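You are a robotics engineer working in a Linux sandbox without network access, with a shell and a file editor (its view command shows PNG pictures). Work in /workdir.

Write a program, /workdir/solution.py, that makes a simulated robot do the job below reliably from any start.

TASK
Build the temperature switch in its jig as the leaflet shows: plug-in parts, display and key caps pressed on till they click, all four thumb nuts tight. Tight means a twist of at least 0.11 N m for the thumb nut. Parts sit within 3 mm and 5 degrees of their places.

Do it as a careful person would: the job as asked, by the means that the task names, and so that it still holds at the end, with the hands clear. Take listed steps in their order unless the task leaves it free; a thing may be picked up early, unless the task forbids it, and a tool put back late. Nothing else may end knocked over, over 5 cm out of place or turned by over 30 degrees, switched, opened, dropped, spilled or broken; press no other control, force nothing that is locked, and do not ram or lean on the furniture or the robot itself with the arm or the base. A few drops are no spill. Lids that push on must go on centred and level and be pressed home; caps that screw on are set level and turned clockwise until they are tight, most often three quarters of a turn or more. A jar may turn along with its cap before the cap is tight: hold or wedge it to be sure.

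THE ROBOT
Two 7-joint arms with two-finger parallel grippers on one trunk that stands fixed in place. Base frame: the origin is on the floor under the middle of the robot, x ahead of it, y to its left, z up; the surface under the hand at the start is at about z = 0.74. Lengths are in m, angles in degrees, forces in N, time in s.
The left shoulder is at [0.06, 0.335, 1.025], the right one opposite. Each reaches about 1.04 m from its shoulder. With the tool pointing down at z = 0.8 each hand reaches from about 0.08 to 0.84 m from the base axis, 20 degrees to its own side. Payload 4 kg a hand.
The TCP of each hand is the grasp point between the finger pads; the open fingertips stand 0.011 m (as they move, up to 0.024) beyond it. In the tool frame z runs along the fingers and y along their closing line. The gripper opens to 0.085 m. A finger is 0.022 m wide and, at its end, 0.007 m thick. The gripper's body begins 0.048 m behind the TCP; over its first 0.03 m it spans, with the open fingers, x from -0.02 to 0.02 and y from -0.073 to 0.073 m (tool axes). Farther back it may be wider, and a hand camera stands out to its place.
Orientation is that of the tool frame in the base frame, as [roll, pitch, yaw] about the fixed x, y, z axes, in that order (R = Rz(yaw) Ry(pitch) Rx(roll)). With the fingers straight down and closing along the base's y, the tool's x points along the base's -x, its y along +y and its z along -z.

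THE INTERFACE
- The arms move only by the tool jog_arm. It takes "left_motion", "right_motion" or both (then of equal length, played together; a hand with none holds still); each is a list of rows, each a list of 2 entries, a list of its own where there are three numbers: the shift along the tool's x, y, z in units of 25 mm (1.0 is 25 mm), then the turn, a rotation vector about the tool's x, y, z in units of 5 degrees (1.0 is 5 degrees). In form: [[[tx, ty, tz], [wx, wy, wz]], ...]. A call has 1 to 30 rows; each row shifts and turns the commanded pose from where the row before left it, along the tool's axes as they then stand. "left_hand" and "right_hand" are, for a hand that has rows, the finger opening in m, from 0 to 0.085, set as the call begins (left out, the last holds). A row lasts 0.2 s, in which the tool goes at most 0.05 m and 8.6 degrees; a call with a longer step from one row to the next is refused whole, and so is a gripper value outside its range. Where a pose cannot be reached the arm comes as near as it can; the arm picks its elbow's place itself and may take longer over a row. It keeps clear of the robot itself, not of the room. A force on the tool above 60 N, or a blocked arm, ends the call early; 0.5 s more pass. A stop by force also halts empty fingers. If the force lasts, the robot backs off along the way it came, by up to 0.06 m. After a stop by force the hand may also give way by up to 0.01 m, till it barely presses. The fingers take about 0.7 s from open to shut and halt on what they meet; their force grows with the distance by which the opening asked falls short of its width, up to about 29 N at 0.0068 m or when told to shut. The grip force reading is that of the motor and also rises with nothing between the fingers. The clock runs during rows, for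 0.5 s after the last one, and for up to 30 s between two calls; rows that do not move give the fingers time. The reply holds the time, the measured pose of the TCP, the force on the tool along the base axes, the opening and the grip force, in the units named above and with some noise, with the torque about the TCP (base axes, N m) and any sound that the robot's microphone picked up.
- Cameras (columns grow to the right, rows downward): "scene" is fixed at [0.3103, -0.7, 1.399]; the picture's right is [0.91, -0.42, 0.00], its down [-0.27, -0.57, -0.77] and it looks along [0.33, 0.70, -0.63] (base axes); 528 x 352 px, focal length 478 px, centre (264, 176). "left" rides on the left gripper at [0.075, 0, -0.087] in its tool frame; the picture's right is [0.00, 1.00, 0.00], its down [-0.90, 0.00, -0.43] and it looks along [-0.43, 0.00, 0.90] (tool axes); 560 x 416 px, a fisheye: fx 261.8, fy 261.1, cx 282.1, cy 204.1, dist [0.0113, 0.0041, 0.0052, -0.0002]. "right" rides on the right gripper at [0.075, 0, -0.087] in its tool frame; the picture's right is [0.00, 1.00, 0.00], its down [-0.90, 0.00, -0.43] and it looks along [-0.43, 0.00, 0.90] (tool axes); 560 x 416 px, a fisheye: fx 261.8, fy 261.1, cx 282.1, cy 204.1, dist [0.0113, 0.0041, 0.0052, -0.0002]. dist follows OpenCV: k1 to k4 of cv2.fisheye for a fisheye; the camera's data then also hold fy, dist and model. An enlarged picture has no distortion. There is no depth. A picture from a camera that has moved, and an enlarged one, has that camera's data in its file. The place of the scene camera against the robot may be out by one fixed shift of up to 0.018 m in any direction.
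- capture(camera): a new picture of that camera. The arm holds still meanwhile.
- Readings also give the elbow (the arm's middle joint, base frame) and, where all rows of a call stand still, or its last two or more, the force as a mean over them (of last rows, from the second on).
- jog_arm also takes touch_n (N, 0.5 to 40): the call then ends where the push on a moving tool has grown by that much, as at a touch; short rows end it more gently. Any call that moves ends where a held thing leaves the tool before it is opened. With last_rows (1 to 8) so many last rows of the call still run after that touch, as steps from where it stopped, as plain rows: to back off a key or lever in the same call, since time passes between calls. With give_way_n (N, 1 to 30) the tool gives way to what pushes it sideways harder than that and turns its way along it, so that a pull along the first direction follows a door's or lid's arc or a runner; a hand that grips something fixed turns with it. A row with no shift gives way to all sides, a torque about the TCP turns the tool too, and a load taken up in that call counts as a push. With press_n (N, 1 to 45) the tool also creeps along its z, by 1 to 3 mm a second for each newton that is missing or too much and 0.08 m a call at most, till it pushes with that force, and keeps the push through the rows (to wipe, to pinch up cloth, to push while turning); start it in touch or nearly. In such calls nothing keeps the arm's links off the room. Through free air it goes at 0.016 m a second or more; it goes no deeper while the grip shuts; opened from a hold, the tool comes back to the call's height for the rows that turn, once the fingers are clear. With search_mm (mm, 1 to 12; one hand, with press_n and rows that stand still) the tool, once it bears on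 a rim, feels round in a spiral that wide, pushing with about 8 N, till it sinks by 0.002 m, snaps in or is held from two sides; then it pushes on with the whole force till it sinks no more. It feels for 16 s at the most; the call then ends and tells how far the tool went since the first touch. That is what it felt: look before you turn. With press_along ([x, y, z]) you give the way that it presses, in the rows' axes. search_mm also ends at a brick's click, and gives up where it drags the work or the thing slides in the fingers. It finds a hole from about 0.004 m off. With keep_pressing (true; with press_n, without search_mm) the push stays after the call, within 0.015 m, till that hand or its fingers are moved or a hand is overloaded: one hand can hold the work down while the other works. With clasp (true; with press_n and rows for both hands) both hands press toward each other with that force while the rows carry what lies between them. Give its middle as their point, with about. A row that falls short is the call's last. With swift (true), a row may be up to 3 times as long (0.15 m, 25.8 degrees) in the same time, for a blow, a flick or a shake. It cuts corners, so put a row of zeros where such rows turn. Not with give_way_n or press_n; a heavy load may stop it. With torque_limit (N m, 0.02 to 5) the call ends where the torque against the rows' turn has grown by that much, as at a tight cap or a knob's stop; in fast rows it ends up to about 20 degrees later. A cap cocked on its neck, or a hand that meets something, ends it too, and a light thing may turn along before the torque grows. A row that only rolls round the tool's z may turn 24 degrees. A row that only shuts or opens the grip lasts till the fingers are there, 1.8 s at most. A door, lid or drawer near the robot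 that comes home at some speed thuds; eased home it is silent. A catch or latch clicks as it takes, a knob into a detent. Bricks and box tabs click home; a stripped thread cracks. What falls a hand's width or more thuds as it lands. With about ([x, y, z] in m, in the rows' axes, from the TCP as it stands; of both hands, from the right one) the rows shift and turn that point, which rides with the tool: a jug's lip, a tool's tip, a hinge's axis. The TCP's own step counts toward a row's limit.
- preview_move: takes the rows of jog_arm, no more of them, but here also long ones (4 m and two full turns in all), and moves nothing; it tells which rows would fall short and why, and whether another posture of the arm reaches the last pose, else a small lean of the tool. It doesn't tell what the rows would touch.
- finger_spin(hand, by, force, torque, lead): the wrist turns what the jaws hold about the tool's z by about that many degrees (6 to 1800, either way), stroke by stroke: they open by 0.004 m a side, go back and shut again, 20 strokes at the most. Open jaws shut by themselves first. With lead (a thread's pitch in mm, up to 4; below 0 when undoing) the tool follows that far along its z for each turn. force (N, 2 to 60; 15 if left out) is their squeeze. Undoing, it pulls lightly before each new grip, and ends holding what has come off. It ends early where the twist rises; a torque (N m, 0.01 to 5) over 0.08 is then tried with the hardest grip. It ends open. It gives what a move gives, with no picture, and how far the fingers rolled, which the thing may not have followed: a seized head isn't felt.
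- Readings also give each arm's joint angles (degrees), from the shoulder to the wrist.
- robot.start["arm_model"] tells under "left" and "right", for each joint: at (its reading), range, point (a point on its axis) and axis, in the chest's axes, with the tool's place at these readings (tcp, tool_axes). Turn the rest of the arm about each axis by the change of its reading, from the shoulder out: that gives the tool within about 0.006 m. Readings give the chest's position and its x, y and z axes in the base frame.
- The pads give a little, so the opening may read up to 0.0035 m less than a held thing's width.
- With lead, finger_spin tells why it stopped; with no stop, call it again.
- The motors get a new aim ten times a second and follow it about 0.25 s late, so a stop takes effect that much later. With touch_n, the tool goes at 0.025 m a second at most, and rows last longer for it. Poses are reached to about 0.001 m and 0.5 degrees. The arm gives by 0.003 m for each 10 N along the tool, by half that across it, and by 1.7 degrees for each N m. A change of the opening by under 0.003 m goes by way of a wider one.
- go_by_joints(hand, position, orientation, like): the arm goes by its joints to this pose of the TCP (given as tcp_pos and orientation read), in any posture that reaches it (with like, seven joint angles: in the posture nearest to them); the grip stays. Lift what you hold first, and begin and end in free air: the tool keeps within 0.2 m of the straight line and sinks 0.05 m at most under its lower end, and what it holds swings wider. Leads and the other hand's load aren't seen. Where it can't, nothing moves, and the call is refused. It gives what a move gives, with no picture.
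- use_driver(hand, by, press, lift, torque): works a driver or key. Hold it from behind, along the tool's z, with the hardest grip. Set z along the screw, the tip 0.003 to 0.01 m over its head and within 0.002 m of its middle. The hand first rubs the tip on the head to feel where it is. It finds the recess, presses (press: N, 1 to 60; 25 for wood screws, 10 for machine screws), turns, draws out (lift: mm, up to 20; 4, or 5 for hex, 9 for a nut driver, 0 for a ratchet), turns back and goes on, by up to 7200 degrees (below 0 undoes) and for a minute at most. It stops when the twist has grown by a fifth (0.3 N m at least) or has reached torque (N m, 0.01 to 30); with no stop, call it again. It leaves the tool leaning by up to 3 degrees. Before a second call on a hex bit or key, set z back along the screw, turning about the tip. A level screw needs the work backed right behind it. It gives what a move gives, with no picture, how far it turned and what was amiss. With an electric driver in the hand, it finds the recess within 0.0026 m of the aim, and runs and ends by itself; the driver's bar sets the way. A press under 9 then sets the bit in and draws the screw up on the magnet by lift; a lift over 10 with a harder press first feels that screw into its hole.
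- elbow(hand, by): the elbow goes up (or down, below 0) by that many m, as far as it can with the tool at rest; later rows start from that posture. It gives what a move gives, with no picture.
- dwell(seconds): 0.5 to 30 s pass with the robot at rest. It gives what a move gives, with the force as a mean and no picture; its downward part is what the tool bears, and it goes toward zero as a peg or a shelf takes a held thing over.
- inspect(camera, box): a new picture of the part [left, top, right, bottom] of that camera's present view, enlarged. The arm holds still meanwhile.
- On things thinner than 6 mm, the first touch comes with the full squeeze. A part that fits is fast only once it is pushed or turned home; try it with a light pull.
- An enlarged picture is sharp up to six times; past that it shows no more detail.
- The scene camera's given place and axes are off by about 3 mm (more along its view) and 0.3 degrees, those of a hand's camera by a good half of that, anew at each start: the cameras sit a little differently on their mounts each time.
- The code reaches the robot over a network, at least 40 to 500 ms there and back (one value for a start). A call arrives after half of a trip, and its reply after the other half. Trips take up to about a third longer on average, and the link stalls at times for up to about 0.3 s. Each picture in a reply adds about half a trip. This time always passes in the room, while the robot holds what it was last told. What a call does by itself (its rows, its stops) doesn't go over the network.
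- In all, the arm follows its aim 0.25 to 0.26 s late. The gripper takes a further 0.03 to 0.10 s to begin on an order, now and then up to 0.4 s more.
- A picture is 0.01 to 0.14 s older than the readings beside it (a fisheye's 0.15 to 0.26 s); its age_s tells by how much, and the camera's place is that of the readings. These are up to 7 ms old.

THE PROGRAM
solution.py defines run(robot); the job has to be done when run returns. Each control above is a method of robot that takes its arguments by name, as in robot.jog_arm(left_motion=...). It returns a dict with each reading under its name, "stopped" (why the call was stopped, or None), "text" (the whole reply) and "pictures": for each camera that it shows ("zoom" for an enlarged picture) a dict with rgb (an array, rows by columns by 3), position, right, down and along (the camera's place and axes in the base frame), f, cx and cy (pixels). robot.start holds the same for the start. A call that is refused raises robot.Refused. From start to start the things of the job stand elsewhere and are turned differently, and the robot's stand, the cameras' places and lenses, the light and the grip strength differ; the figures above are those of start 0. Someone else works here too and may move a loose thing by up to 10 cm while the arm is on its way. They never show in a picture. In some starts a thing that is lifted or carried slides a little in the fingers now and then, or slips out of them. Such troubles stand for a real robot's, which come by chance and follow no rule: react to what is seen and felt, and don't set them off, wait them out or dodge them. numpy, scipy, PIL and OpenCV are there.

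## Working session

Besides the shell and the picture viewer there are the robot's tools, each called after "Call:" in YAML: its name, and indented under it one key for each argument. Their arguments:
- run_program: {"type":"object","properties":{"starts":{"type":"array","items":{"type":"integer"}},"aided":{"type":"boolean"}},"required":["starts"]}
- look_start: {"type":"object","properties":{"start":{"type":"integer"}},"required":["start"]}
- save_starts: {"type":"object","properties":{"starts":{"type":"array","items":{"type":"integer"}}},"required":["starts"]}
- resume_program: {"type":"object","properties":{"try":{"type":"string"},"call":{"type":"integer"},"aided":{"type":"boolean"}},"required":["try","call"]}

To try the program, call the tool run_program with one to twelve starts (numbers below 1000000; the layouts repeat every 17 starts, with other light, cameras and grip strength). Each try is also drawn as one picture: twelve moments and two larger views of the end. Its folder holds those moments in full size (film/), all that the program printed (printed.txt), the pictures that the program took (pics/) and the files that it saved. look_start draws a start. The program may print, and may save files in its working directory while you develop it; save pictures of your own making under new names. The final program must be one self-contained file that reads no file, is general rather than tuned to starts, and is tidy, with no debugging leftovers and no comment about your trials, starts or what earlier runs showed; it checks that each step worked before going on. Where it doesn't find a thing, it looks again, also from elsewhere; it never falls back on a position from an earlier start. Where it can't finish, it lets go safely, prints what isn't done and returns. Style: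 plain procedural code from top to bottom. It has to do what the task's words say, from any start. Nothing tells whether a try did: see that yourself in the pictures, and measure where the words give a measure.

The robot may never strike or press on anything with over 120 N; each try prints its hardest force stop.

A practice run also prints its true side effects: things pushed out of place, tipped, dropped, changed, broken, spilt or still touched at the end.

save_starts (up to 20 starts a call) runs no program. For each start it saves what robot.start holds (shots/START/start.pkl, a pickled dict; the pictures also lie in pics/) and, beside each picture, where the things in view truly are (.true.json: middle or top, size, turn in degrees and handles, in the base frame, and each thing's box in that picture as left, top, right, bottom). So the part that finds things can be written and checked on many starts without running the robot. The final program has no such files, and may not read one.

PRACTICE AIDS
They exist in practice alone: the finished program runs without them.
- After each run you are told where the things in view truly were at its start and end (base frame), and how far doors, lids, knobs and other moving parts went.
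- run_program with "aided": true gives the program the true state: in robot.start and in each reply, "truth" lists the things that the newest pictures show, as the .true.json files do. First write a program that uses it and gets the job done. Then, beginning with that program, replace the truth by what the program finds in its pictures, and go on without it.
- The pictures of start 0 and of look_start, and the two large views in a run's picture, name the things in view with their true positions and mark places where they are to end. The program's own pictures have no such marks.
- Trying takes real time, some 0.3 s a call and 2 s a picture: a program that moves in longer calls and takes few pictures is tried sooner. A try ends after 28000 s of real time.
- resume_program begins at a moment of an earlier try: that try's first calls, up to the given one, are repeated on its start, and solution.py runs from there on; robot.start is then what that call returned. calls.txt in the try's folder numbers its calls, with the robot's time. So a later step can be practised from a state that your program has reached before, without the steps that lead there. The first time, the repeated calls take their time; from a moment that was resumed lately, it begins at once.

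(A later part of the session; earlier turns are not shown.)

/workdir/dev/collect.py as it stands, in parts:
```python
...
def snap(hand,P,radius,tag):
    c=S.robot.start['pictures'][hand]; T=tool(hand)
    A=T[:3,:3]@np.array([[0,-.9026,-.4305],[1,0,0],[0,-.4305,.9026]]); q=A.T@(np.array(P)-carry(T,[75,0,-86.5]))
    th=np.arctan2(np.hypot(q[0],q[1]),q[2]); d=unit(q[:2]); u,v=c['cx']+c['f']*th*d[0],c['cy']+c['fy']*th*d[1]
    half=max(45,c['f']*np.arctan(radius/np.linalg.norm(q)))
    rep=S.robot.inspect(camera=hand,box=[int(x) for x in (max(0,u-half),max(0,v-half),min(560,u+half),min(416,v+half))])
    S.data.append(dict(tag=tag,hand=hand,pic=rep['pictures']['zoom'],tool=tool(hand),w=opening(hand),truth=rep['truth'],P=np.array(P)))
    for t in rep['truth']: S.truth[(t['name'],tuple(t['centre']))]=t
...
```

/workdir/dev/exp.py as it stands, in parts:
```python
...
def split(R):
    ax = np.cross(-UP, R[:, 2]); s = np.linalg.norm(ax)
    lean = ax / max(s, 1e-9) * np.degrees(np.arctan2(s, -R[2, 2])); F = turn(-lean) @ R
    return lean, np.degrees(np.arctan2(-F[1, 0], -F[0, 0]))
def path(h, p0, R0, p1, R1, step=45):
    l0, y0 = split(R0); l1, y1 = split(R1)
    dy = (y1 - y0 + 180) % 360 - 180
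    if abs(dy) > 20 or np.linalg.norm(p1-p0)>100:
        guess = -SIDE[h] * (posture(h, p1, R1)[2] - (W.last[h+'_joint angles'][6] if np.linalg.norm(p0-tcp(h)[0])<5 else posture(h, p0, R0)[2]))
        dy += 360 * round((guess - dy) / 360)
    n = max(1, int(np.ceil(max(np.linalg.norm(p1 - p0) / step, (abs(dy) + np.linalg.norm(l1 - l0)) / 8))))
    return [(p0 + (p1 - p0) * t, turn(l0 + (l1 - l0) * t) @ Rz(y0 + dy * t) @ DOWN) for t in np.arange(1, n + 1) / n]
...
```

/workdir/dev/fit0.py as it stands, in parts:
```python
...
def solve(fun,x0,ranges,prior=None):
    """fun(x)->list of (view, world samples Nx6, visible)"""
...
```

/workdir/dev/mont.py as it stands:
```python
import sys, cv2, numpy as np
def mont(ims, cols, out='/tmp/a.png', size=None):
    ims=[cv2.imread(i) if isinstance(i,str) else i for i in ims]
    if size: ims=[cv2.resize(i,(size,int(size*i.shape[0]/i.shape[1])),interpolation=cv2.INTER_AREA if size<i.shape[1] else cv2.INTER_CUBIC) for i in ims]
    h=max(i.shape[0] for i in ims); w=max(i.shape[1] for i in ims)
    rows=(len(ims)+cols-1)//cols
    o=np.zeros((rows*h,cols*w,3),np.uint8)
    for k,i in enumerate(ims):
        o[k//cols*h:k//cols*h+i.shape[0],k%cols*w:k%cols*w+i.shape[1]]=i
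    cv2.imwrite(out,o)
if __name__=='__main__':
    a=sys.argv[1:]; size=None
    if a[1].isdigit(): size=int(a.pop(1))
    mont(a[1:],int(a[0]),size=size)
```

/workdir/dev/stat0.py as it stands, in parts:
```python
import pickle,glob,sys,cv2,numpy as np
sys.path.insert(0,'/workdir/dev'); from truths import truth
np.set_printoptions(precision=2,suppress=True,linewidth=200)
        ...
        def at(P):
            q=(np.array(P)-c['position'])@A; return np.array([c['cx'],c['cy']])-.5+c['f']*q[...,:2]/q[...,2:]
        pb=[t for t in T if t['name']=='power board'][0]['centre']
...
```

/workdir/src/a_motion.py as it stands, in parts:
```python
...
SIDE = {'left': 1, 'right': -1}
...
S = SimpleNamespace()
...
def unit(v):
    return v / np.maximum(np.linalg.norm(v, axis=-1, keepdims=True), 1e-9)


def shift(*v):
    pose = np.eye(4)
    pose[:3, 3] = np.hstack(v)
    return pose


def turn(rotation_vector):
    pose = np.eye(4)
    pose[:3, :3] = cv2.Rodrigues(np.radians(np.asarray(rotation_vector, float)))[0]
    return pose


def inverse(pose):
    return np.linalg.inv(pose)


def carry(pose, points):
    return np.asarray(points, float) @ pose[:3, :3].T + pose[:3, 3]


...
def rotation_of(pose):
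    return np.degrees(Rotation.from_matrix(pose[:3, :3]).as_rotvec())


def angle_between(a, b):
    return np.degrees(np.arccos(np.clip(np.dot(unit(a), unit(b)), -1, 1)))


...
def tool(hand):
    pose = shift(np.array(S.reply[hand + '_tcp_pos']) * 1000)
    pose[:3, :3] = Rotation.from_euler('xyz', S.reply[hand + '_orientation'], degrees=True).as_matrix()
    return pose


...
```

```bash
cd /workdir && cat > src/b_models.py <<'EOF'


# ---------------------------------------------------------------- shapes of the parts
# An edge sample is a row: point, direction, the normals of the two faces that meet there, radius of the rounding, length.

def line(start, end, normal_a=Z, normal_b=Z, radius=0.0):
    start, end = np.array(start, float), np.array(end, float)
    length = np.linalg.norm(end - start)
    count = int(np.clip(length / 1.2, 2, 14))
    return [[*(start + (end - start) * (i + 0.5) / count), *unit(end - start), *normal_a, *normal_b, radius, length / count]
            for i in range(count)]


def ring(x, y, z, diameter, normal=Z, rounding=None):
    """A printed circle or a hole; with a rounding, the rim of a cylinder."""
    count = int(np.clip(diameter * 2.6, 8, 28))
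    inset = rounding or 0
    spokes = [np.array([np.cos(a), np.sin(a), 0]) for a in np.arange(count) * 2 * np.pi / count]
    return [[*([x, y, z] + spoke * (diameter / 2 - inset) - normal * inset), *np.cross(Z, spoke), *normal,
             *(spoke if rounding else normal), inset, np.pi * diameter / count] for spoke in spokes]


def polygon(corners, normal=Z):
    return [row for a, b in zip(corners, corners[1:] + corners[:1]) for row in line(a, b, normal, normal)]


def rectangle(x, y, z, length, width):
    return polygon([(x + i * length / 2, y + j * width / 2, z) for i, j in ((-1, -1), (1, -1), (1, 1), (-1, 1))])


def stroke(z, *points):
    """Both sides of a printed line."""
    rows = []
    for a, b in zip(points, points[1:]):
        a, b = np.array([*a, z]), np.array([*b, z])
        aside = 0.36 * unit(np.cross(Z, b - a))
        rows += line(a + aside, b + aside) + line(a - aside, b - aside)
    return rows


def shaft(x, y, low, high, diameter):
    """The two sides of a cylinder, wherever it is seen from."""
    return line((x, y, low), (x, y, high), 0 * Z, 0 * Z, diameter / 2) + line((x, y, high), (x, y, low), 0 * Z, 0 * Z, diameter / 2)


def block(size, rounding=0.5):
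    half, rows = np.array(size) / 2 - rounding, []
    for (along, a, b), i, j in product(((X, Y, Z), (Y, Z, X), (Z, X, Y)), (1, -1), (1, -1)):
        middle = Z * size[2] / 2 + (i * a + j * b) * half
        rows += line(middle - along * half, middle + along * half, i * a, j * b, rounding)
    return rows


def cylinder(size, rounding=0.5):
    return shaft(0, 0, 0.5, size[2] - rounding, size[0]) + ring(0, 0, size[2], size[0], Z, rounding) + ring(0, 0, 0, size[0], -Z, 0.5)


def model(colour, size, shape, marks=(), rounding=0.5, **traits):
    edges = np.array((shape(size, rounding) if shape else []) + list(marks))
    spots = [(np.array(size) * (0.25 * i, 0.25 * j, 0.6), colour) for i, j in product((-1, 1), repeat=2)]
    return SimpleNamespace(**{**dict(colour=colour, size=np.array(size, float), round=shape is cylinder, edges=edges, spots=spots), **traits})


STUDS = [(52, 20.5), (-52, 20.5), (-52, -20.5), (52, -20.5)]
KEYS = {'green': (34, -11.5), 'yellow': (34, 11.5), 'blue': (-34, -11.5), 'red': (-34, 11.5)}


def at_each(places, make):
    return [row for x, y in places for row in make(x, y)]


MODELS = {
    'jig': model('dark', (144.4, 79.5, 46), None,
                 rectangle(0, 0, -2, 144.4, 79.5) + polygon([(-8.2, -14, 0), (0, -24.2, 0), (8.2, -14, 0)])
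                 + at_each(STUDS, lambda x, y: shaft(x, y, 8, 44, 4) + ring(x, y, 45.85, 1.9))),
    'power board': model('green', (115.5, 50.75, 1.6), None,
                         rectangle(0, 0, 1.6, 115.5, 50.75) + at_each(STUDS, lambda x, y: ring(x, y, 1.6, 5.4))
                         + rectangle(-35, 0, 6.7, 20.06, 23.55) + rectangle(-11, 0, 6.7, 10.14, 23.55)
                         + ring(11, 0, 6.7, 17.07) + rectangle(35, 0, 6.7, 16.6, 24.55)),
    'display board': model('red', (115.5, 50.75, 1.6), None,
                           rectangle(0, 0, 1.6, 115.5, 50.75) + at_each(STUDS, lambda x, y: ring(x, y, 1.6, 5.4))
                           + rectangle(0, 0, 5.8, 48.5, 28.5) + at_each(KEYS.values(), lambda x, y: rectangle(x, y, 4.9, 10.75, 10.75))),
    'cover': model('dark', (123.6, 58.7, 41), block,
                   rectangle(0, 0, 41, 51.2, 31.3) + at_each(STUDS, lambda x, y: ring(x, y, 41, 5.1))
                   + at_each(KEYS.values(), lambda x, y: ring(x, y, 41, 17.66) + ring(x, y, 41, 14.3))),
    'connector': model('green', (12, 20, 16), block),
    'buzzer': model('dark', (12, 12, 15), cylinder),
    'fuse': model('orange', (5.8, 19, 18), block),
    'relay': model('blue', (15.5, 19, 16.5), block),
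    'pillar': model('white', (10, 10, 22), cylinder, ring(0, 0, 22, 5) + ring(0, 0, 0, 5, -Z)),
    'display': model('blue', (44, 24, 11.5), block, rectangle(0, 0, 11.5, 39, 19)),
    'nut': model('yellow', (15, 15, 11), cylinder, ring(0, 0, 11, 4.5)),
    **{colour + ' cap': model(colour, (10.8, 10.8, 12), cylinder, rounding=1) for colour in KEYS},
}
EOF
cat > src/c_vision.py <<'EOF'


# ---------------------------------------------------------------- pictures

CAMERA_ON_TOOL = shift(75, 0, -86.5) @ turn(Y * -25.5) @ turn(Z * 90)


def view_of(hand, picture):
    axes = np.array([picture['right'], picture['down'], picture['along']]).T
    camera = shift(np.array(picture['position']) * 1000)
    camera[:3, :3] = Rotation.from_matrix(axes).as_matrix()
    tones = np.log(cv2.GaussianBlur(picture['rgb'].astype(np.float32), (0, 0), 0.9) + 12)
    return SimpleNamespace(hand=hand, camera=camera, f=picture['f'], centre=np.array([picture['cx'], picture['cy']]) - 0.5, tones=tones)


def look(hand, point, radius):
    """An enlarged picture of what lies within radius of the point."""
    ray = carry(inverse(tool(hand) @ CAMERA_ON_TOOL), point)
    middle = np.array([282, 204]) + 262 * np.radians(angle_between(Z, ray)) * unit(ray[:2])
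    half = max(46, 262 * np.arctan(radius / np.linalg.norm(ray)))
    middle = np.clip(middle, 10, [550, 406])
    box = np.clip([*(middle - half), *(middle + half)], 0, [560, 416, 560, 416])
    return view_of(hand, S.robot.inspect(camera=hand, box=[int(v) for v in box])['pictures']['zoom'])


def camera_of(view):
    return view.camera @ S.mount[view.hand]


def pixels(view, points, to_camera=None):
    seen = carry(inverse(camera_of(view)) if to_camera is None else to_camera, points)
    return view.centre + view.f * seen[..., :2] / np.maximum(seen[..., 2:], 1)


def sample(view, places):
    places = places.astype(np.float32)
    return cv2.remap(view.tones, places[..., 0], places[..., 1], cv2.INTER_LINEAR, borderMode=cv2.BORDER_REPLICATE)


def in_picture(view, places):
    return ((places > 3) & (places < np.array(view.tones.shape[1::-1]) - 4)).all(-1)


def from_above(view, corner, shape, cell):
    """The picture on a level grid that starts at corner (rows along x, columns along y), and where it has content."""
    rows, columns = np.indices(shape)
    places = pixels(view, corner + cell * np.stack([rows, columns, 0 * rows], -1))
    blur = 0.4 * cell * view.f / (camera_of(view)[2, 3] - corner[2])
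    soft = SimpleNamespace(tones=cv2.GaussianBlur(view.tones, (0, 0), max(blur, 0.3)))
    return sample(soft, places), in_picture(view, places)


def onto_level(view, points, z):
    """Where the camera's rays through the points meet the level z."""
    eye = camera_of(view)[:3, 3]
    return eye + (points - eye) * ((z - eye[2]) / (points[..., 2:] - eye[2]))


def colours(hand, tones, ground_light):
    """Masks of the colours that matter, with the camera's colour cast taken out."""
    red, blue = np.moveaxis(tones[..., ::2] - tones[..., 1:2] - S.cast[hand], -1, 0)
    light = tones.mean(-1) - ground_light
    grey = np.hypot(red, blue) < 0.11
    return {'blue': (blue - red > 0.28) & (blue > 0.11),
            'green': (red + blue < -0.14) & (red < -0.08),
            'red': (red > 0.27) & (blue > -0.45 * red),
            'orange': (red > 0.33) & (blue <= -0.45 * red) & (blue > -2.2 * red),
            'yellow': (blue < -0.38) & (red > -0.08) & (blue <= -2.2 * red),
            'white': grey & (light > 0.14),
            'dark': (np.hypot(red, blue) < 0.17) & (light < -0.42),
            'grey': grey,
            'wood': (red > 0.09) & (red < 0.36) & (abs(blue + 1.3 * red) < 0.11)}


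# ---------------------------------------------------------------- fitting a shape to pictures

def outline(part, pose, view):
    """The edges that the camera can see: points and directions in the part's frame, and their lengths as seen."""
    point, direction, normal_a, normal_b, radius, length = np.split(part.edges, [3, 6, 9, 12, 13], axis=1)
    ray = unit(carry(inverse(pose), camera_of(view)[:3, 3]) - point)
    facing_a, facing_b = (ray * normal_a).sum(1), (ray * normal_b).sum(1)
    across, outward = np.cross(direction, ray), unit(normal_a + normal_b)
    smooth = ~outward.any(1)
    side = np.where((across * outward).sum(1) < 0, -1, 1)[:, None]
    outward = np.where((smooth | (facing_a * facing_b < 0))[:, None], side * unit(across), outward)
    seen = smooth | (np.maximum(facing_a, facing_b) > 0.15)
    return (point + radius * outward)[seen], direction[seen], (length[:, 0] * np.linalg.norm(across, axis=1))[seen]


def edge_maps(view, corner, count, cell):
    """How clearly an edge runs through each cell of a level grid, for eight directions."""
    tones, inside = from_above(view, corner, (count, count), cell)
    along_x, along_y = np.gradient(tones, axis=(0, 1))
    slopes = [np.linalg.norm(np.cos(a) * along_y - np.sin(a) * along_x, axis=2) for a in np.arange(8) * np.pi / 8]
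    maps = []
    for k, slope in enumerate(slopes):
        sharp = np.maximum(slope - np.maximum(slopes[k - 4], cv2.GaussianBlur(slope, (0, 0), 3)), 0) ** 2
        maps.append(np.where(inside, cv2.dilate(sharp / (sharp + 0.025 ** 2), np.ones((3, 3))) - 0.4, 0).astype(np.float32))
    return maps


def search(part, views, guesses, span):
    """Slides each guess up to span along x and y to where the pictures show its edges best. Best first."""
    cell = max(0.4, part.size.max() / 110)
    middle = np.mean([middle_of(part, pose) for pose in guesses], axis=0)
    steps, margin = int(span / cell), int((0.6 * np.linalg.norm(part.size) + 15) / cell)
    corner = middle - (steps + margin) * cell * (X + Y)
    maps = [edge_maps(view, corner, 2 * (steps + margin) + 1, cell) for view in views]
    results = []
    for pose in guesses:
        score = np.zeros((2 * steps + 1, 2 * steps + 1), np.float32)
        for view, edges in zip(views, maps):
            points, directions, lengths = outline(part, pose, view)
            start, end = (onto_level(view, carry(pose, p), middle[2]) for p in (points, points + 0.1 * directions))
            kinds = np.round(np.arctan2(*(end - start).T[1::-1]) * 8 / np.pi).astype(int) % 8
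            cells = np.clip(np.round((start - corner)[:, :2] / cell).astype(int) - steps, 0, 2 * margin)
            for kind, (i, j), length in zip(kinds.tolist(), cells.tolist(), lengths.tolist()):
                score += length * edges[kind][i:i + len(score), j:j + len(score)]
        best = np.array(np.unravel_index(np.argmax(score), score.shape))
        results.append((score.max(), shift((best - steps) * cell, 0) @ pose))
    return sorted(results, key=lambda result: -result[0])


def match_edges(part, pose, view, reach):
    """Looks across each edge of the model, up to reach, for the nearest clear edge in the picture."""
    points, directions, lengths = outline(part, pose, view)
    places = pixels(view, carry(pose, points))
    along = unit(pixels(view, carry(pose, points + 0.1 * directions)) - places)
    across = along[:, ::-1] * [-1, 1]
    scale = view.f / np.linalg.norm(camera_of(view)[:3, 3] - middle_of(part, pose))
    width = max(reach * scale, 1.5)
    offsets = np.arange(-round(2 * width) - 3, round(2 * width) + 4) / 2
    profile = sum(sample(view, (places + along * t)[:, None] + across[:, None] * offsets[:, None]) for t in (-2, 0, 2)) / 3
    slope, offsets = np.linalg.norm(profile[:, 2:] - profile[:, :-2], axis=2), offsets[2:-2]
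    before, here, after = slope[:, :-2], slope[:, 1:-1], slope[:, 2:]
    clear = here ** 2 / (here ** 2 + 0.02 ** 2) * ((here >= before) & (here > after))
    pick = np.arange(len(points)), np.argmax(clear * here ** 0.5 * np.exp(-(offsets / width) ** 2), axis=1)
    bend = np.minimum((before - 2 * here + after)[pick], -1e-6)
    offset = offsets[pick[1]] + np.clip(0.25 * (before - after)[pick] / bend, -0.25, 0.25)
    lengths = lengths * in_picture(view, places)
    return SimpleNamespace(points=points, found=places + across * offset[:, None], across=across, scale=scale,
                           lengths=lengths, clear=clear[pick], error=offset / scale)


def nudge(part, pose, change):
    """The pose shifted along the part's axes and turned about its middle."""
    return pose @ shift(Z * part.size[2] / 2 + change[:3]) @ turn(change[3:6]) @ shift(-Z * part.size[2] / 2)


FREE, LEVEL, FLAT = (9, 9, 9, 20, 20, 20), (9, 9, 9, 0, 0, 20), (9, 9, 0, 0, 0, 20)


def fit(part, views, pose, freedom=FREE, reaches=(1.5, 0.8, 0.4, 0.3), calibrate=False):
    """The pose that lays the model's edges on those of the pictures. With calibrate, corrects the cameras' mounts too."""
    hands = list(SIDE) if calibrate else []
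    spread = np.hstack([freedom] + [(3, 3, 3, 0.4, 0.4, 0.4)] * len(hands))

    def apply(x):
        change = (x * spread).reshape(-1, 6)
        return nudge(part, start, change[0]), {**S.mount, **{h: shift(c[:3]) @ turn(c[3:]) for h, c in zip(hands, change[1:])}}

    def misfit(x):
        trial, mounts = apply(x)
        errors = [((pixels(v, m.points, inverse(v.camera @ mounts[v.hand]) @ trial) - m.found) * m.across).sum(1) / m.scale
                  for v, m in zip(views, matches)]
        return np.concatenate(errors)

    start, x = pose, np.zeros(len(spread))
    for reach in reaches:
        matches = [match_edges(part, pose, view, reach) for view in views]
        trust = np.concatenate([m.clear * np.minimum(m.lengths, 2) for m in matches])
        slopes = np.array([misfit(x + 1e-3 * step) - misfit(x - 1e-3 * step) for step in np.eye(len(x))]).T / 2e-3
        for _ in range(4):
            errors = misfit(x)
            weighted = slopes.T * trust / (1 + (errors / (0.3 * reach)) ** 2) / 0.3 ** 2
            x = x - np.linalg.solve(weighted @ slopes + np.eye(len(x)), weighted @ errors + x)
        pose, S.mount = apply(x)
    return pose


def agreement(part, views, pose):
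    """Length of the model's edges that the pictures show, and length of all that should be seen."""
    matches = [match_edges(part, pose, view, 0.4) for view in views]
    return (sum(m.lengths @ (m.clear * np.exp(-(m.error / max(0.3, 1.2 / m.scale)) ** 2)) for m in matches),
            sum(m.lengths.sum() for m in matches) + 1e-6)


def middle_of(part, pose):
    return carry(pose, Z * part.size[2] / 2)
EOF
cat > dev/lib.py <<'EOF'
import sys,glob,pickle,json,os,time
sys.path.insert(0,'/workdir/dev')
exec(''.join(open(f).read() for f in sorted(glob.glob('/workdir/src/*.py'))))
from mont import mont
np.set_printoptions(precision=2,suppress=True,linewidth=200)
def reset():
    S.mount={h:np.eye(4) for h in SIDE}; S.cast={h:np.zeros(2) for h in SIDE}
reset()
def load(run):
    D=pickle.load(open(glob.glob(f'/workdir/runs/{run}*/data.pkl')[0],'rb'))
    for d in D:
        d['hand']=d.get('hand',d.get('h')); d['v']=view_of(d['hand'],d['pic']); d['v'].rgb=d['pic']['rgb']
    return D
def rgb_of(v): return v.rgb if hasattr(v,'rgb') else np.clip(np.exp(v.tones)-12,0,255).astype(np.uint8)
def draw(v,items,s=1.0,crop=None):
    im=cv2.resize(np.ascontiguousarray(rgb_of(v)[...,::-1]),None,fx=s,fy=s,interpolation=cv2.INTER_CUBIC)
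    for part,pose in items:
        m=match_edges(part,pose,v,0.4); uv=pixels(v,carry(pose,m.points)); q=m.clear*np.exp(-(m.error/max(.3,1.2/m.scale))**2)
        for (u,w),g in zip(uv,q): cv2.circle(im,(int(round((u+.5)*s-.5)),int(round((w+.5)*s-.5))),1,(255,255,0) if g>.4 else (255,0,255),-1)
    if crop:
        part,pose=items[0]; c=(pixels(v,middle_of(part,pose))*s).astype(int); im=cv2.getRectSubPix(im,(crop,crop),(float(c[0]),float(c[1])))
    return im
def face(v,pose,origin,ex,ey,half,px=0.05,grid=1):
    xs=np.arange(-half[0],half[0],px); ys=np.arange(half[1],-half[1],-px); A,B=np.meshgrid(xs,ys)
    uv=pixels(v,carry(pose,np.array(origin)+A[...,None]*ex+B[...,None]*ey)).astype(np.float32)
    im=cv2.remap(rgb_of(v),uv[...,0],uv[...,1],cv2.INTER_CUBIC)[...,::-1].copy()
    for k in np.arange(-80,81,grid):
        u=int(round((k+half[0])/px)); w=int(round((half[1]-k)/px)); L=14 if k%(5*grid)==0 else 6
        cv2.line(im,(u,0),(u,L),(0,255,255),1); cv2.line(im,(0,w),(L,w),(0,255,255),1)
        if k%(5*grid)==0: cv2.putText(im,str(k),(u-6,28),0,0.4,(0,255,255)); cv2.putText(im,str(k),(16,w+4),0,0.4,(0,255,255))
    return im
def pp(T): 
    return f"{T[:3,3].round(2)} tilt {angle_between(Z,T[:3,2]):.1f} yaw {np.degrees(np.arctan2(T[1,0],T[0,0])):.1f}"
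def pm(): return {h:np.hstack([m[:3,3],rotation_of(m)]).round(2).tolist() for h,m in S.mount.items()}
EOF
cat > dev/t1.py <<'EOF'
from lib import *
D=load('015_start20'); print(np.round(inverse(D[0]['tool']@CAMERA_ON_TOOL)@D[0]['v'].camera,3))
V=[d['v'] for d in D if isinstance(d['tag'],str) and d['tag']=='jig']; J=D[8]['P']
jig=MODELS['jig']; t=time.time()
r=search(jig,V[:1],[shift(J[0]+5,J[1]-4,757)@turn(Z*y) for y in range(0,360,3)],15); print([round(a) for a,b in r[:6]],pp(r[0][1]),time.time()-t)
p=fit(jig,V,r[0][1],LEVEL,(5,4,3,2,1,.6,.4,.3,.3),True); print(pp(p),pm(),time.time()-t,agreement(jig,V,p))
mont([draw(v,[(jig,p)]) for v in V[:6]],3)
for sub in ([0,2,4,5,7,9],[0,1,3,4,5,6,8,9],[0,3,4,5,8,9],[0,2,3,4,5,7,8,9]):
    reset(); q=fit(jig,[V[i] for i in sub],r[0][1],LEVEL,(5,4,3,2,1,.6,.4,.3,.3),True); print(sub,pp(q),pm())
EOF
cd dev && python3 t1.py
```

```text
[[ 1.   -0.   -0.    0.04]
 [ 0.    1.   -0.    0.31]
 [ 0.    0.    1.    0.04]
 [ 0.    0.    0.    1.  ]]
[320, 278, 261, 247, 220, 206] [591.06  66.   757.  ] tilt 0.0 yaw -90.0 0.0902557373046875
[590.13  69.53 756.11] tilt 0.0 yaw -90.1 {'left': [-1.96, 0.38, 0.05, 0.27, 0.21, -0.2], 'right': [-1.15, -1.81, -2.85, -0.06, -0.05, 0.0]} 0.24421119689941406 (np.float64(4387.8120052448085), np.float64(5940.758655776531))
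[0, 2, 4, 5, 7, 9] [590.14  69.61 756.83] tilt 0.0 yaw -90.3 {'left': [-1.68, 0.19, -0.69, 0.14, 0.04, -0.06], 'right': [-0.76, -0.85, -2.78, 0.28, -0.17, 0.01]}
[0, 1, 3, 4, 5, 6, 8, 9] [590.16  69.53 755.29] tilt 0.0 yaw -89.9 {'left': [-1.8, -0.74, 0.69, 0.12, 0.23, -0.4], 'right': [-2.13, -0.73, -2.04, 0.26, 0.28, -0.08]}
[0, 3, 4, 5, 8, 9] [590.14  69.43 755.82] tilt 0.0 yaw -90.2 {'left': [-3.02, -1.48, 0.38, -0.04, 0.34, 0.11], 'right': [-1.95, -0.58, -2.35, 0.26, 0.1, 0.19]}
[0, 2, 3, 4, 5, 7, 8, 9] [590.12  69.49 756.44] tilt 0.0 yaw -90.2 {'left': [-2.42, 0.59, 0.06, 0.34, 0.28, -0.07], 'right': [-0.77, -1.66, -3.08, -0.01, -0.14, -0.04]}
```

View /tmp/a.png

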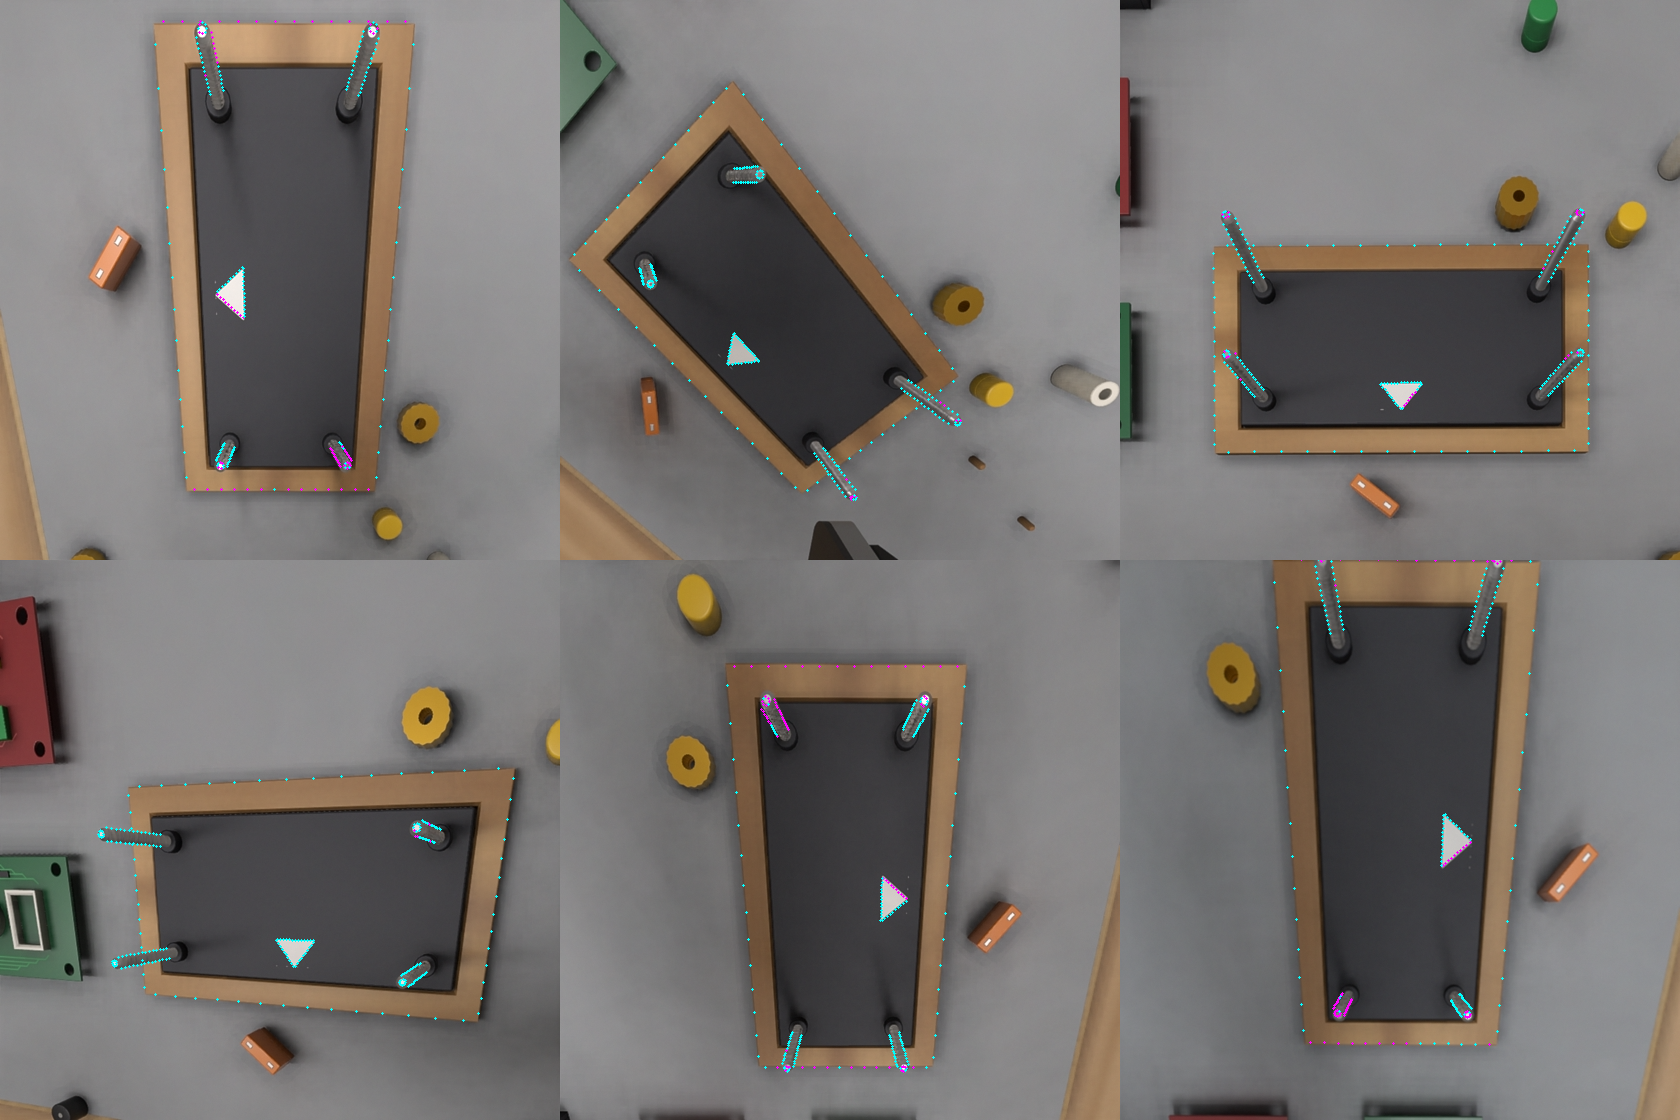

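```bash
cd /workdir/dev && cat > t1.py <<'EOF'
from lib import *
D=load('015_start20')
for i,d in enumerate(D[:34]):
    E=inverse(d['tool']@CAMERA_ON_TOOL)@d['v'].camera; print(i,E[:3,3],rotation_of(E),d['pic']['age_s'],end=' | ' if i%2==0 else '\n')
V=[d['v'] for d in D if isinstance(d['tag'],str) and d['tag']=='jig']; J=D[8]['P']
jig=MODELS['jig']
p=fit(jig,V,shift(590,70,756.6)@turn(Z*-90),LEVEL,(5,4,3,2,1,.6,.4,.3,.3),True)
for name,marks in dict(frame=rectangle(0, 0, -2, 144.4, 79.5),studs=at_each(STUDS, lambda x, y: shaft(x, y, 8, 44, 4))).items():
    m=model('dark',(144,80,46),None,marks)
    for v in V:
        q=fit(m,[v],p,(9,9,9,0,0,9)); print(name,pp(q),np.round(agreement(m,[v],q)))
EOF
python3 t1.py
```

```text
0 [0.04 0.31 0.04] [ 0.11 -0.14  0.03] 0.153 | 1 [0.04 0.4  0.08] [ 0.12 -0.16  0.04] 0.17
2 [-0.11 -0.22  0.  ] [ 0.11 -0.1   0.11] 0.157 | 3 [-0.11 -0.31 -0.04] [ 0.1  -0.09  0.11] 0.175
4 [-0.85  0.27  0.13] [-0.06  0.06  0.17] 0.215 | 5 [-0.85  0.4   0.08] [-0.06  0.07  0.17] 0.219
6 [-0.85  0.33  0.71] [-0.06  0.07  0.15] 0.226 | 7 [-0.85  0.33  0.71] [-0.07  0.07  0.15] 0.22
8 [-0.55  0.78  0.56] [0.02 0.05 0.15] 0.222 | 9 [0.35 0.21 0.84] [0.06 0.04 0.12] 0.202
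10 [0.39 0.93 0.5 ] [0.06 0.12 0.09] 0.216 | 11 [1.11 0.34 0.48] [0.11 0.03 0.08] 0.206
12 [ 0.55 -0.91  0.16] [ 0.06 -0.05 -0.03] 0.213 | 13 [-0.95  0.26  0.39] [-0.05  0.09  0.16] 0.204
14 [-0.27  0.24  0.67] [-0.08 -0.01  0.14] 0.199 | 15 [-0.95  0.27  0.35] [-0.08  0.06  0.08] 0.229
16 [-0.17  0.33  1.16] [-0.09 -0.    0.15] 0.207 | 17 [-0.9  -0.36  0.86] [-0.13  0.03  0.07] 0.209
18 [-0.07  0.93  0.96] [0.01 0.   0.12] 0.231 | 19 [-0.65 -0.03  0.76] [-0.08  0.07  0.08] 0.202
20 [-0.42  0.24  0.89] [-0.09  0.05  0.18] 0.208 | 21 [-0.55  0.19  0.76] [-0.09  0.07  0.09] 0.221
22 [-0.22  0.72  0.34] [-0.09  0.04  0.22] 0.206 | 23 [-0.65 -0.07  0.85] [-0.07  0.1   0.1 ] 0.213
24 [-0.17  0.47  0.75] [ 0.   -0.02  0.15] 0.218 | 25 [-0.55  0.01  0.45] [-0.08  0.09  0.08] 0.213
26 [-0.43  0.62  1.02] [-0.08 -0.    0.06] 0.202 | 27 [0.38 0.14 0.18] [ 0.12 -0.11  0.01] 0.171
28 [ 0.11 -0.24  0.25] [ 0.13 -0.04  0.14] 0.175 | 29 [0.3  0.52 0.15] [ 0.15 -0.01  0.13] 0.179
30 [-0.51  0.18  0.22] [0.06 0.05 0.08] 0.172 | 31 [-0.11 -0.17 -0.23] [-0.03  0.09  0.17] 0.179
32 [ 0.08 -0.67  0.24] [ 0.1  -0.07  0.05] 0.16 | 33 [-0.01 -0.09  0.18] [ 0.07 -0.06  0.05] 0.178
frame [590.05  69.03 756.44] tilt 0.0 yaw -90.2 [415. 442.]
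frame [590.21  69.74 755.88] tilt 0.0 yaw -90.2 [397. 427.]
frame [589.78  69.41 756.46] tilt 0.0 yaw -90.1 [405. 432.]
frame [590.26  69.49 756.45] tilt 0.0 yaw -90.1 [396. 427.]
frame [590.18  68.98 756.17] tilt 0.0 yaw -90.3 [384. 441.]
frame [590.14  69.88 756.88] tilt 0.0 yaw -90.0 [336. 362.]
frame [590.44  69.48 755.61] tilt 0.0 yaw -90.0 [384. 429.]
frame [590.12  69.45 756.48] tilt 0.0 yaw -90.0 [380. 432.]
frame [590.    69.87 756.69] tilt 0.0 yaw -89.9 [398. 426.]
frame [590.35  69.81 756.32] tilt 0.0 yaw -90.1 [394. 441.]
studs [589.95  69.11 756.11] tilt 0.0 yaw -90.2 [70. 80.]
studs [590.11  69.39 756.11] tilt 0.0 yaw -90.1 [ 98. 111.]
studs [590.14  69.48 756.11] tilt 0.0 yaw -90.1 [124. 139.]
studs [590.06  69.87 756.11] tilt 0.0 yaw -90.2 [101. 109.]
studs [589.96  69.03 756.11] tilt 0.0 yaw -90.1 [82. 87.]
studs [589.98  70.09 756.11] tilt 0.0 yaw -90.0 [72. 81.]
studs [590.09  69.87 756.11] tilt 0.0 yaw -90.1 [ 87. 105.]
studs [590.4   69.46 756.11] tilt 0.0 yaw -89.8 [121. 142.]
studs [589.8   69.62 756.11] tilt 0.0 yaw -89.9 [101. 112.]
studs [590.19  69.69 756.11] tilt 0.0 yaw -90.0 [78. 88.]
```

```bash
cd /workdir/dev && cat > t2.py <<'EOF'
from lib import *
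D=pickle.load(open('/workdir/runs/006_start8/data.pkl','rb'))
print(type(D),type(D[0]), D[0].keys() if isinstance(D[0],dict) else [type(x) for x in D[0]])
EOF
python3 t2.py; ls ../runs/005_start0/pics | head -40 | tr '\n' ' '
```

```text
<class 'list'> <class 'dict'> dict_keys(['name', 'P', 'pic', 'r'])
000_left.json 000_left.png 000_right.json 000_right.png 000_scene.json 000_scene.png 004_zoom.json 004_zoom.png 008_zoom.json 008_zoom.png 011_zoom.json 011_zoom.png 015_zoom.json 015_zoom.png 018_zoom.json 018_zoom.png 022_zoom.json 022_zoom.png 025_zoom.json 025_zoom.png 029_zoom.json 029_zoom.png 032_zoom.json 032_zoom.png 036_zoom.json 036_zoom.png 040_zoom.json 040_zoom.png 043_zoom.json 043_zoom.png 
```

```bash
cd /workdir/dev && cat > t2.py <<'EOF'
from lib import *
D=pickle.load(open('/workdir/runs/006_start8/data.pkl','rb'))
for d in D: d['v']=view_of('left',d['pic']); d['v'].rgb=d['pic']['rgb']
print([d['name'] for d in D])
def vs(n): return [d['v'] for d in D if d['name']==n]
p=fit(MODELS['jig'],vs('jig'),shift(590,-30,756.6)@turn(Z*-90),LEVEL,(5,4,3,2,1,.6,.4,.3,.3),True); print(pp(p),pm())
ims=[]
for n,k in dict(relay='relay',fuse='fuse',conn='connector',buzzer='buzzer',display='display',pillar='pillar',cap='green cap').items():
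    m=MODELS[k]; V=vs(n); P=np.array([d['P'] for d in D if d['name']==n][0])*1000
    r=search(m,V,[shift(P[0],P[1],750.6)@turn(Z*y) for y in ([0] if m.round else range(0,180,5))],10)
    q=fit(m,V,r[0][1],LEVEL); print(n,pp(q),np.round(agreement(m,V,q)))
    if n=='conn' and (carry(inverse(q),camera_of(V[0])[:3,3])[0]<0): q=q@turn(Z*180)
    q1=fit(m,V[2:],q,FLAT)
    if n=='relay': q1=q1@turn(Z*(180 if 0 else 0))
    ims.append(face(V[2],q1,Z*m.size[2],X,Y,(12,12) if n!='display' else (24,24),0.05 if n!='display' else .1))
    if n=='conn': ims.append(face(V[2],q1,[6,0,8],Y,Z,(12,12)))
mont(ims,4)
EOF
python3 t2.py
```

```text
['jig', 'jig', 'jig', 'jig', 'jig', 'jig', 'power', 'power', 'power', 'power', 'dboard', 'dboard', 'dboard', 'dboard', 'cover', 'cover', 'cover', 'fuse', 'fuse', 'fuse', 'relay', 'relay', 'relay', 'buzzer', 'buzzer', 'buzzer', 'conn', 'conn', 'conn', 'cap', 'cap', 'cap', 'pillar', 'pillar', 'pillar', 'display', 'display', 'display']
[589.89 -30.2  755.56] tilt 0.0 yaw -90.2 {'left': [-0.94, -0.22, 1.75, 0.04, -0.1, 0.11], 'right': [0.0, 0.0, 0.0, 0.0, 0.0, 0.0]}
relay [694.89 294.93 749.76] tilt 0.0 yaw 151.1 [278. 346.]
fuse [762.96 245.91 749.94] tilt 0.0 yaw 136.2 [163. 262.]
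conn [574.85 215.79 749.43] tilt 0.0 yaw 148.1 [266. 324.]
buzzer [593.9  313.88 749.46] tilt 0.0 yaw 2.2 [148. 195.]
display [679.91 -35.12 749.49] tilt 0.0 yaw 57.3 [661. 853.]
pillar [529.93 -32.06 749.18] tilt 0.0 yaw -22.4 [160. 237.]
cap [498.8   77.01 749.42] tilt 0.0 yaw 18.1 [131. 168.]
```

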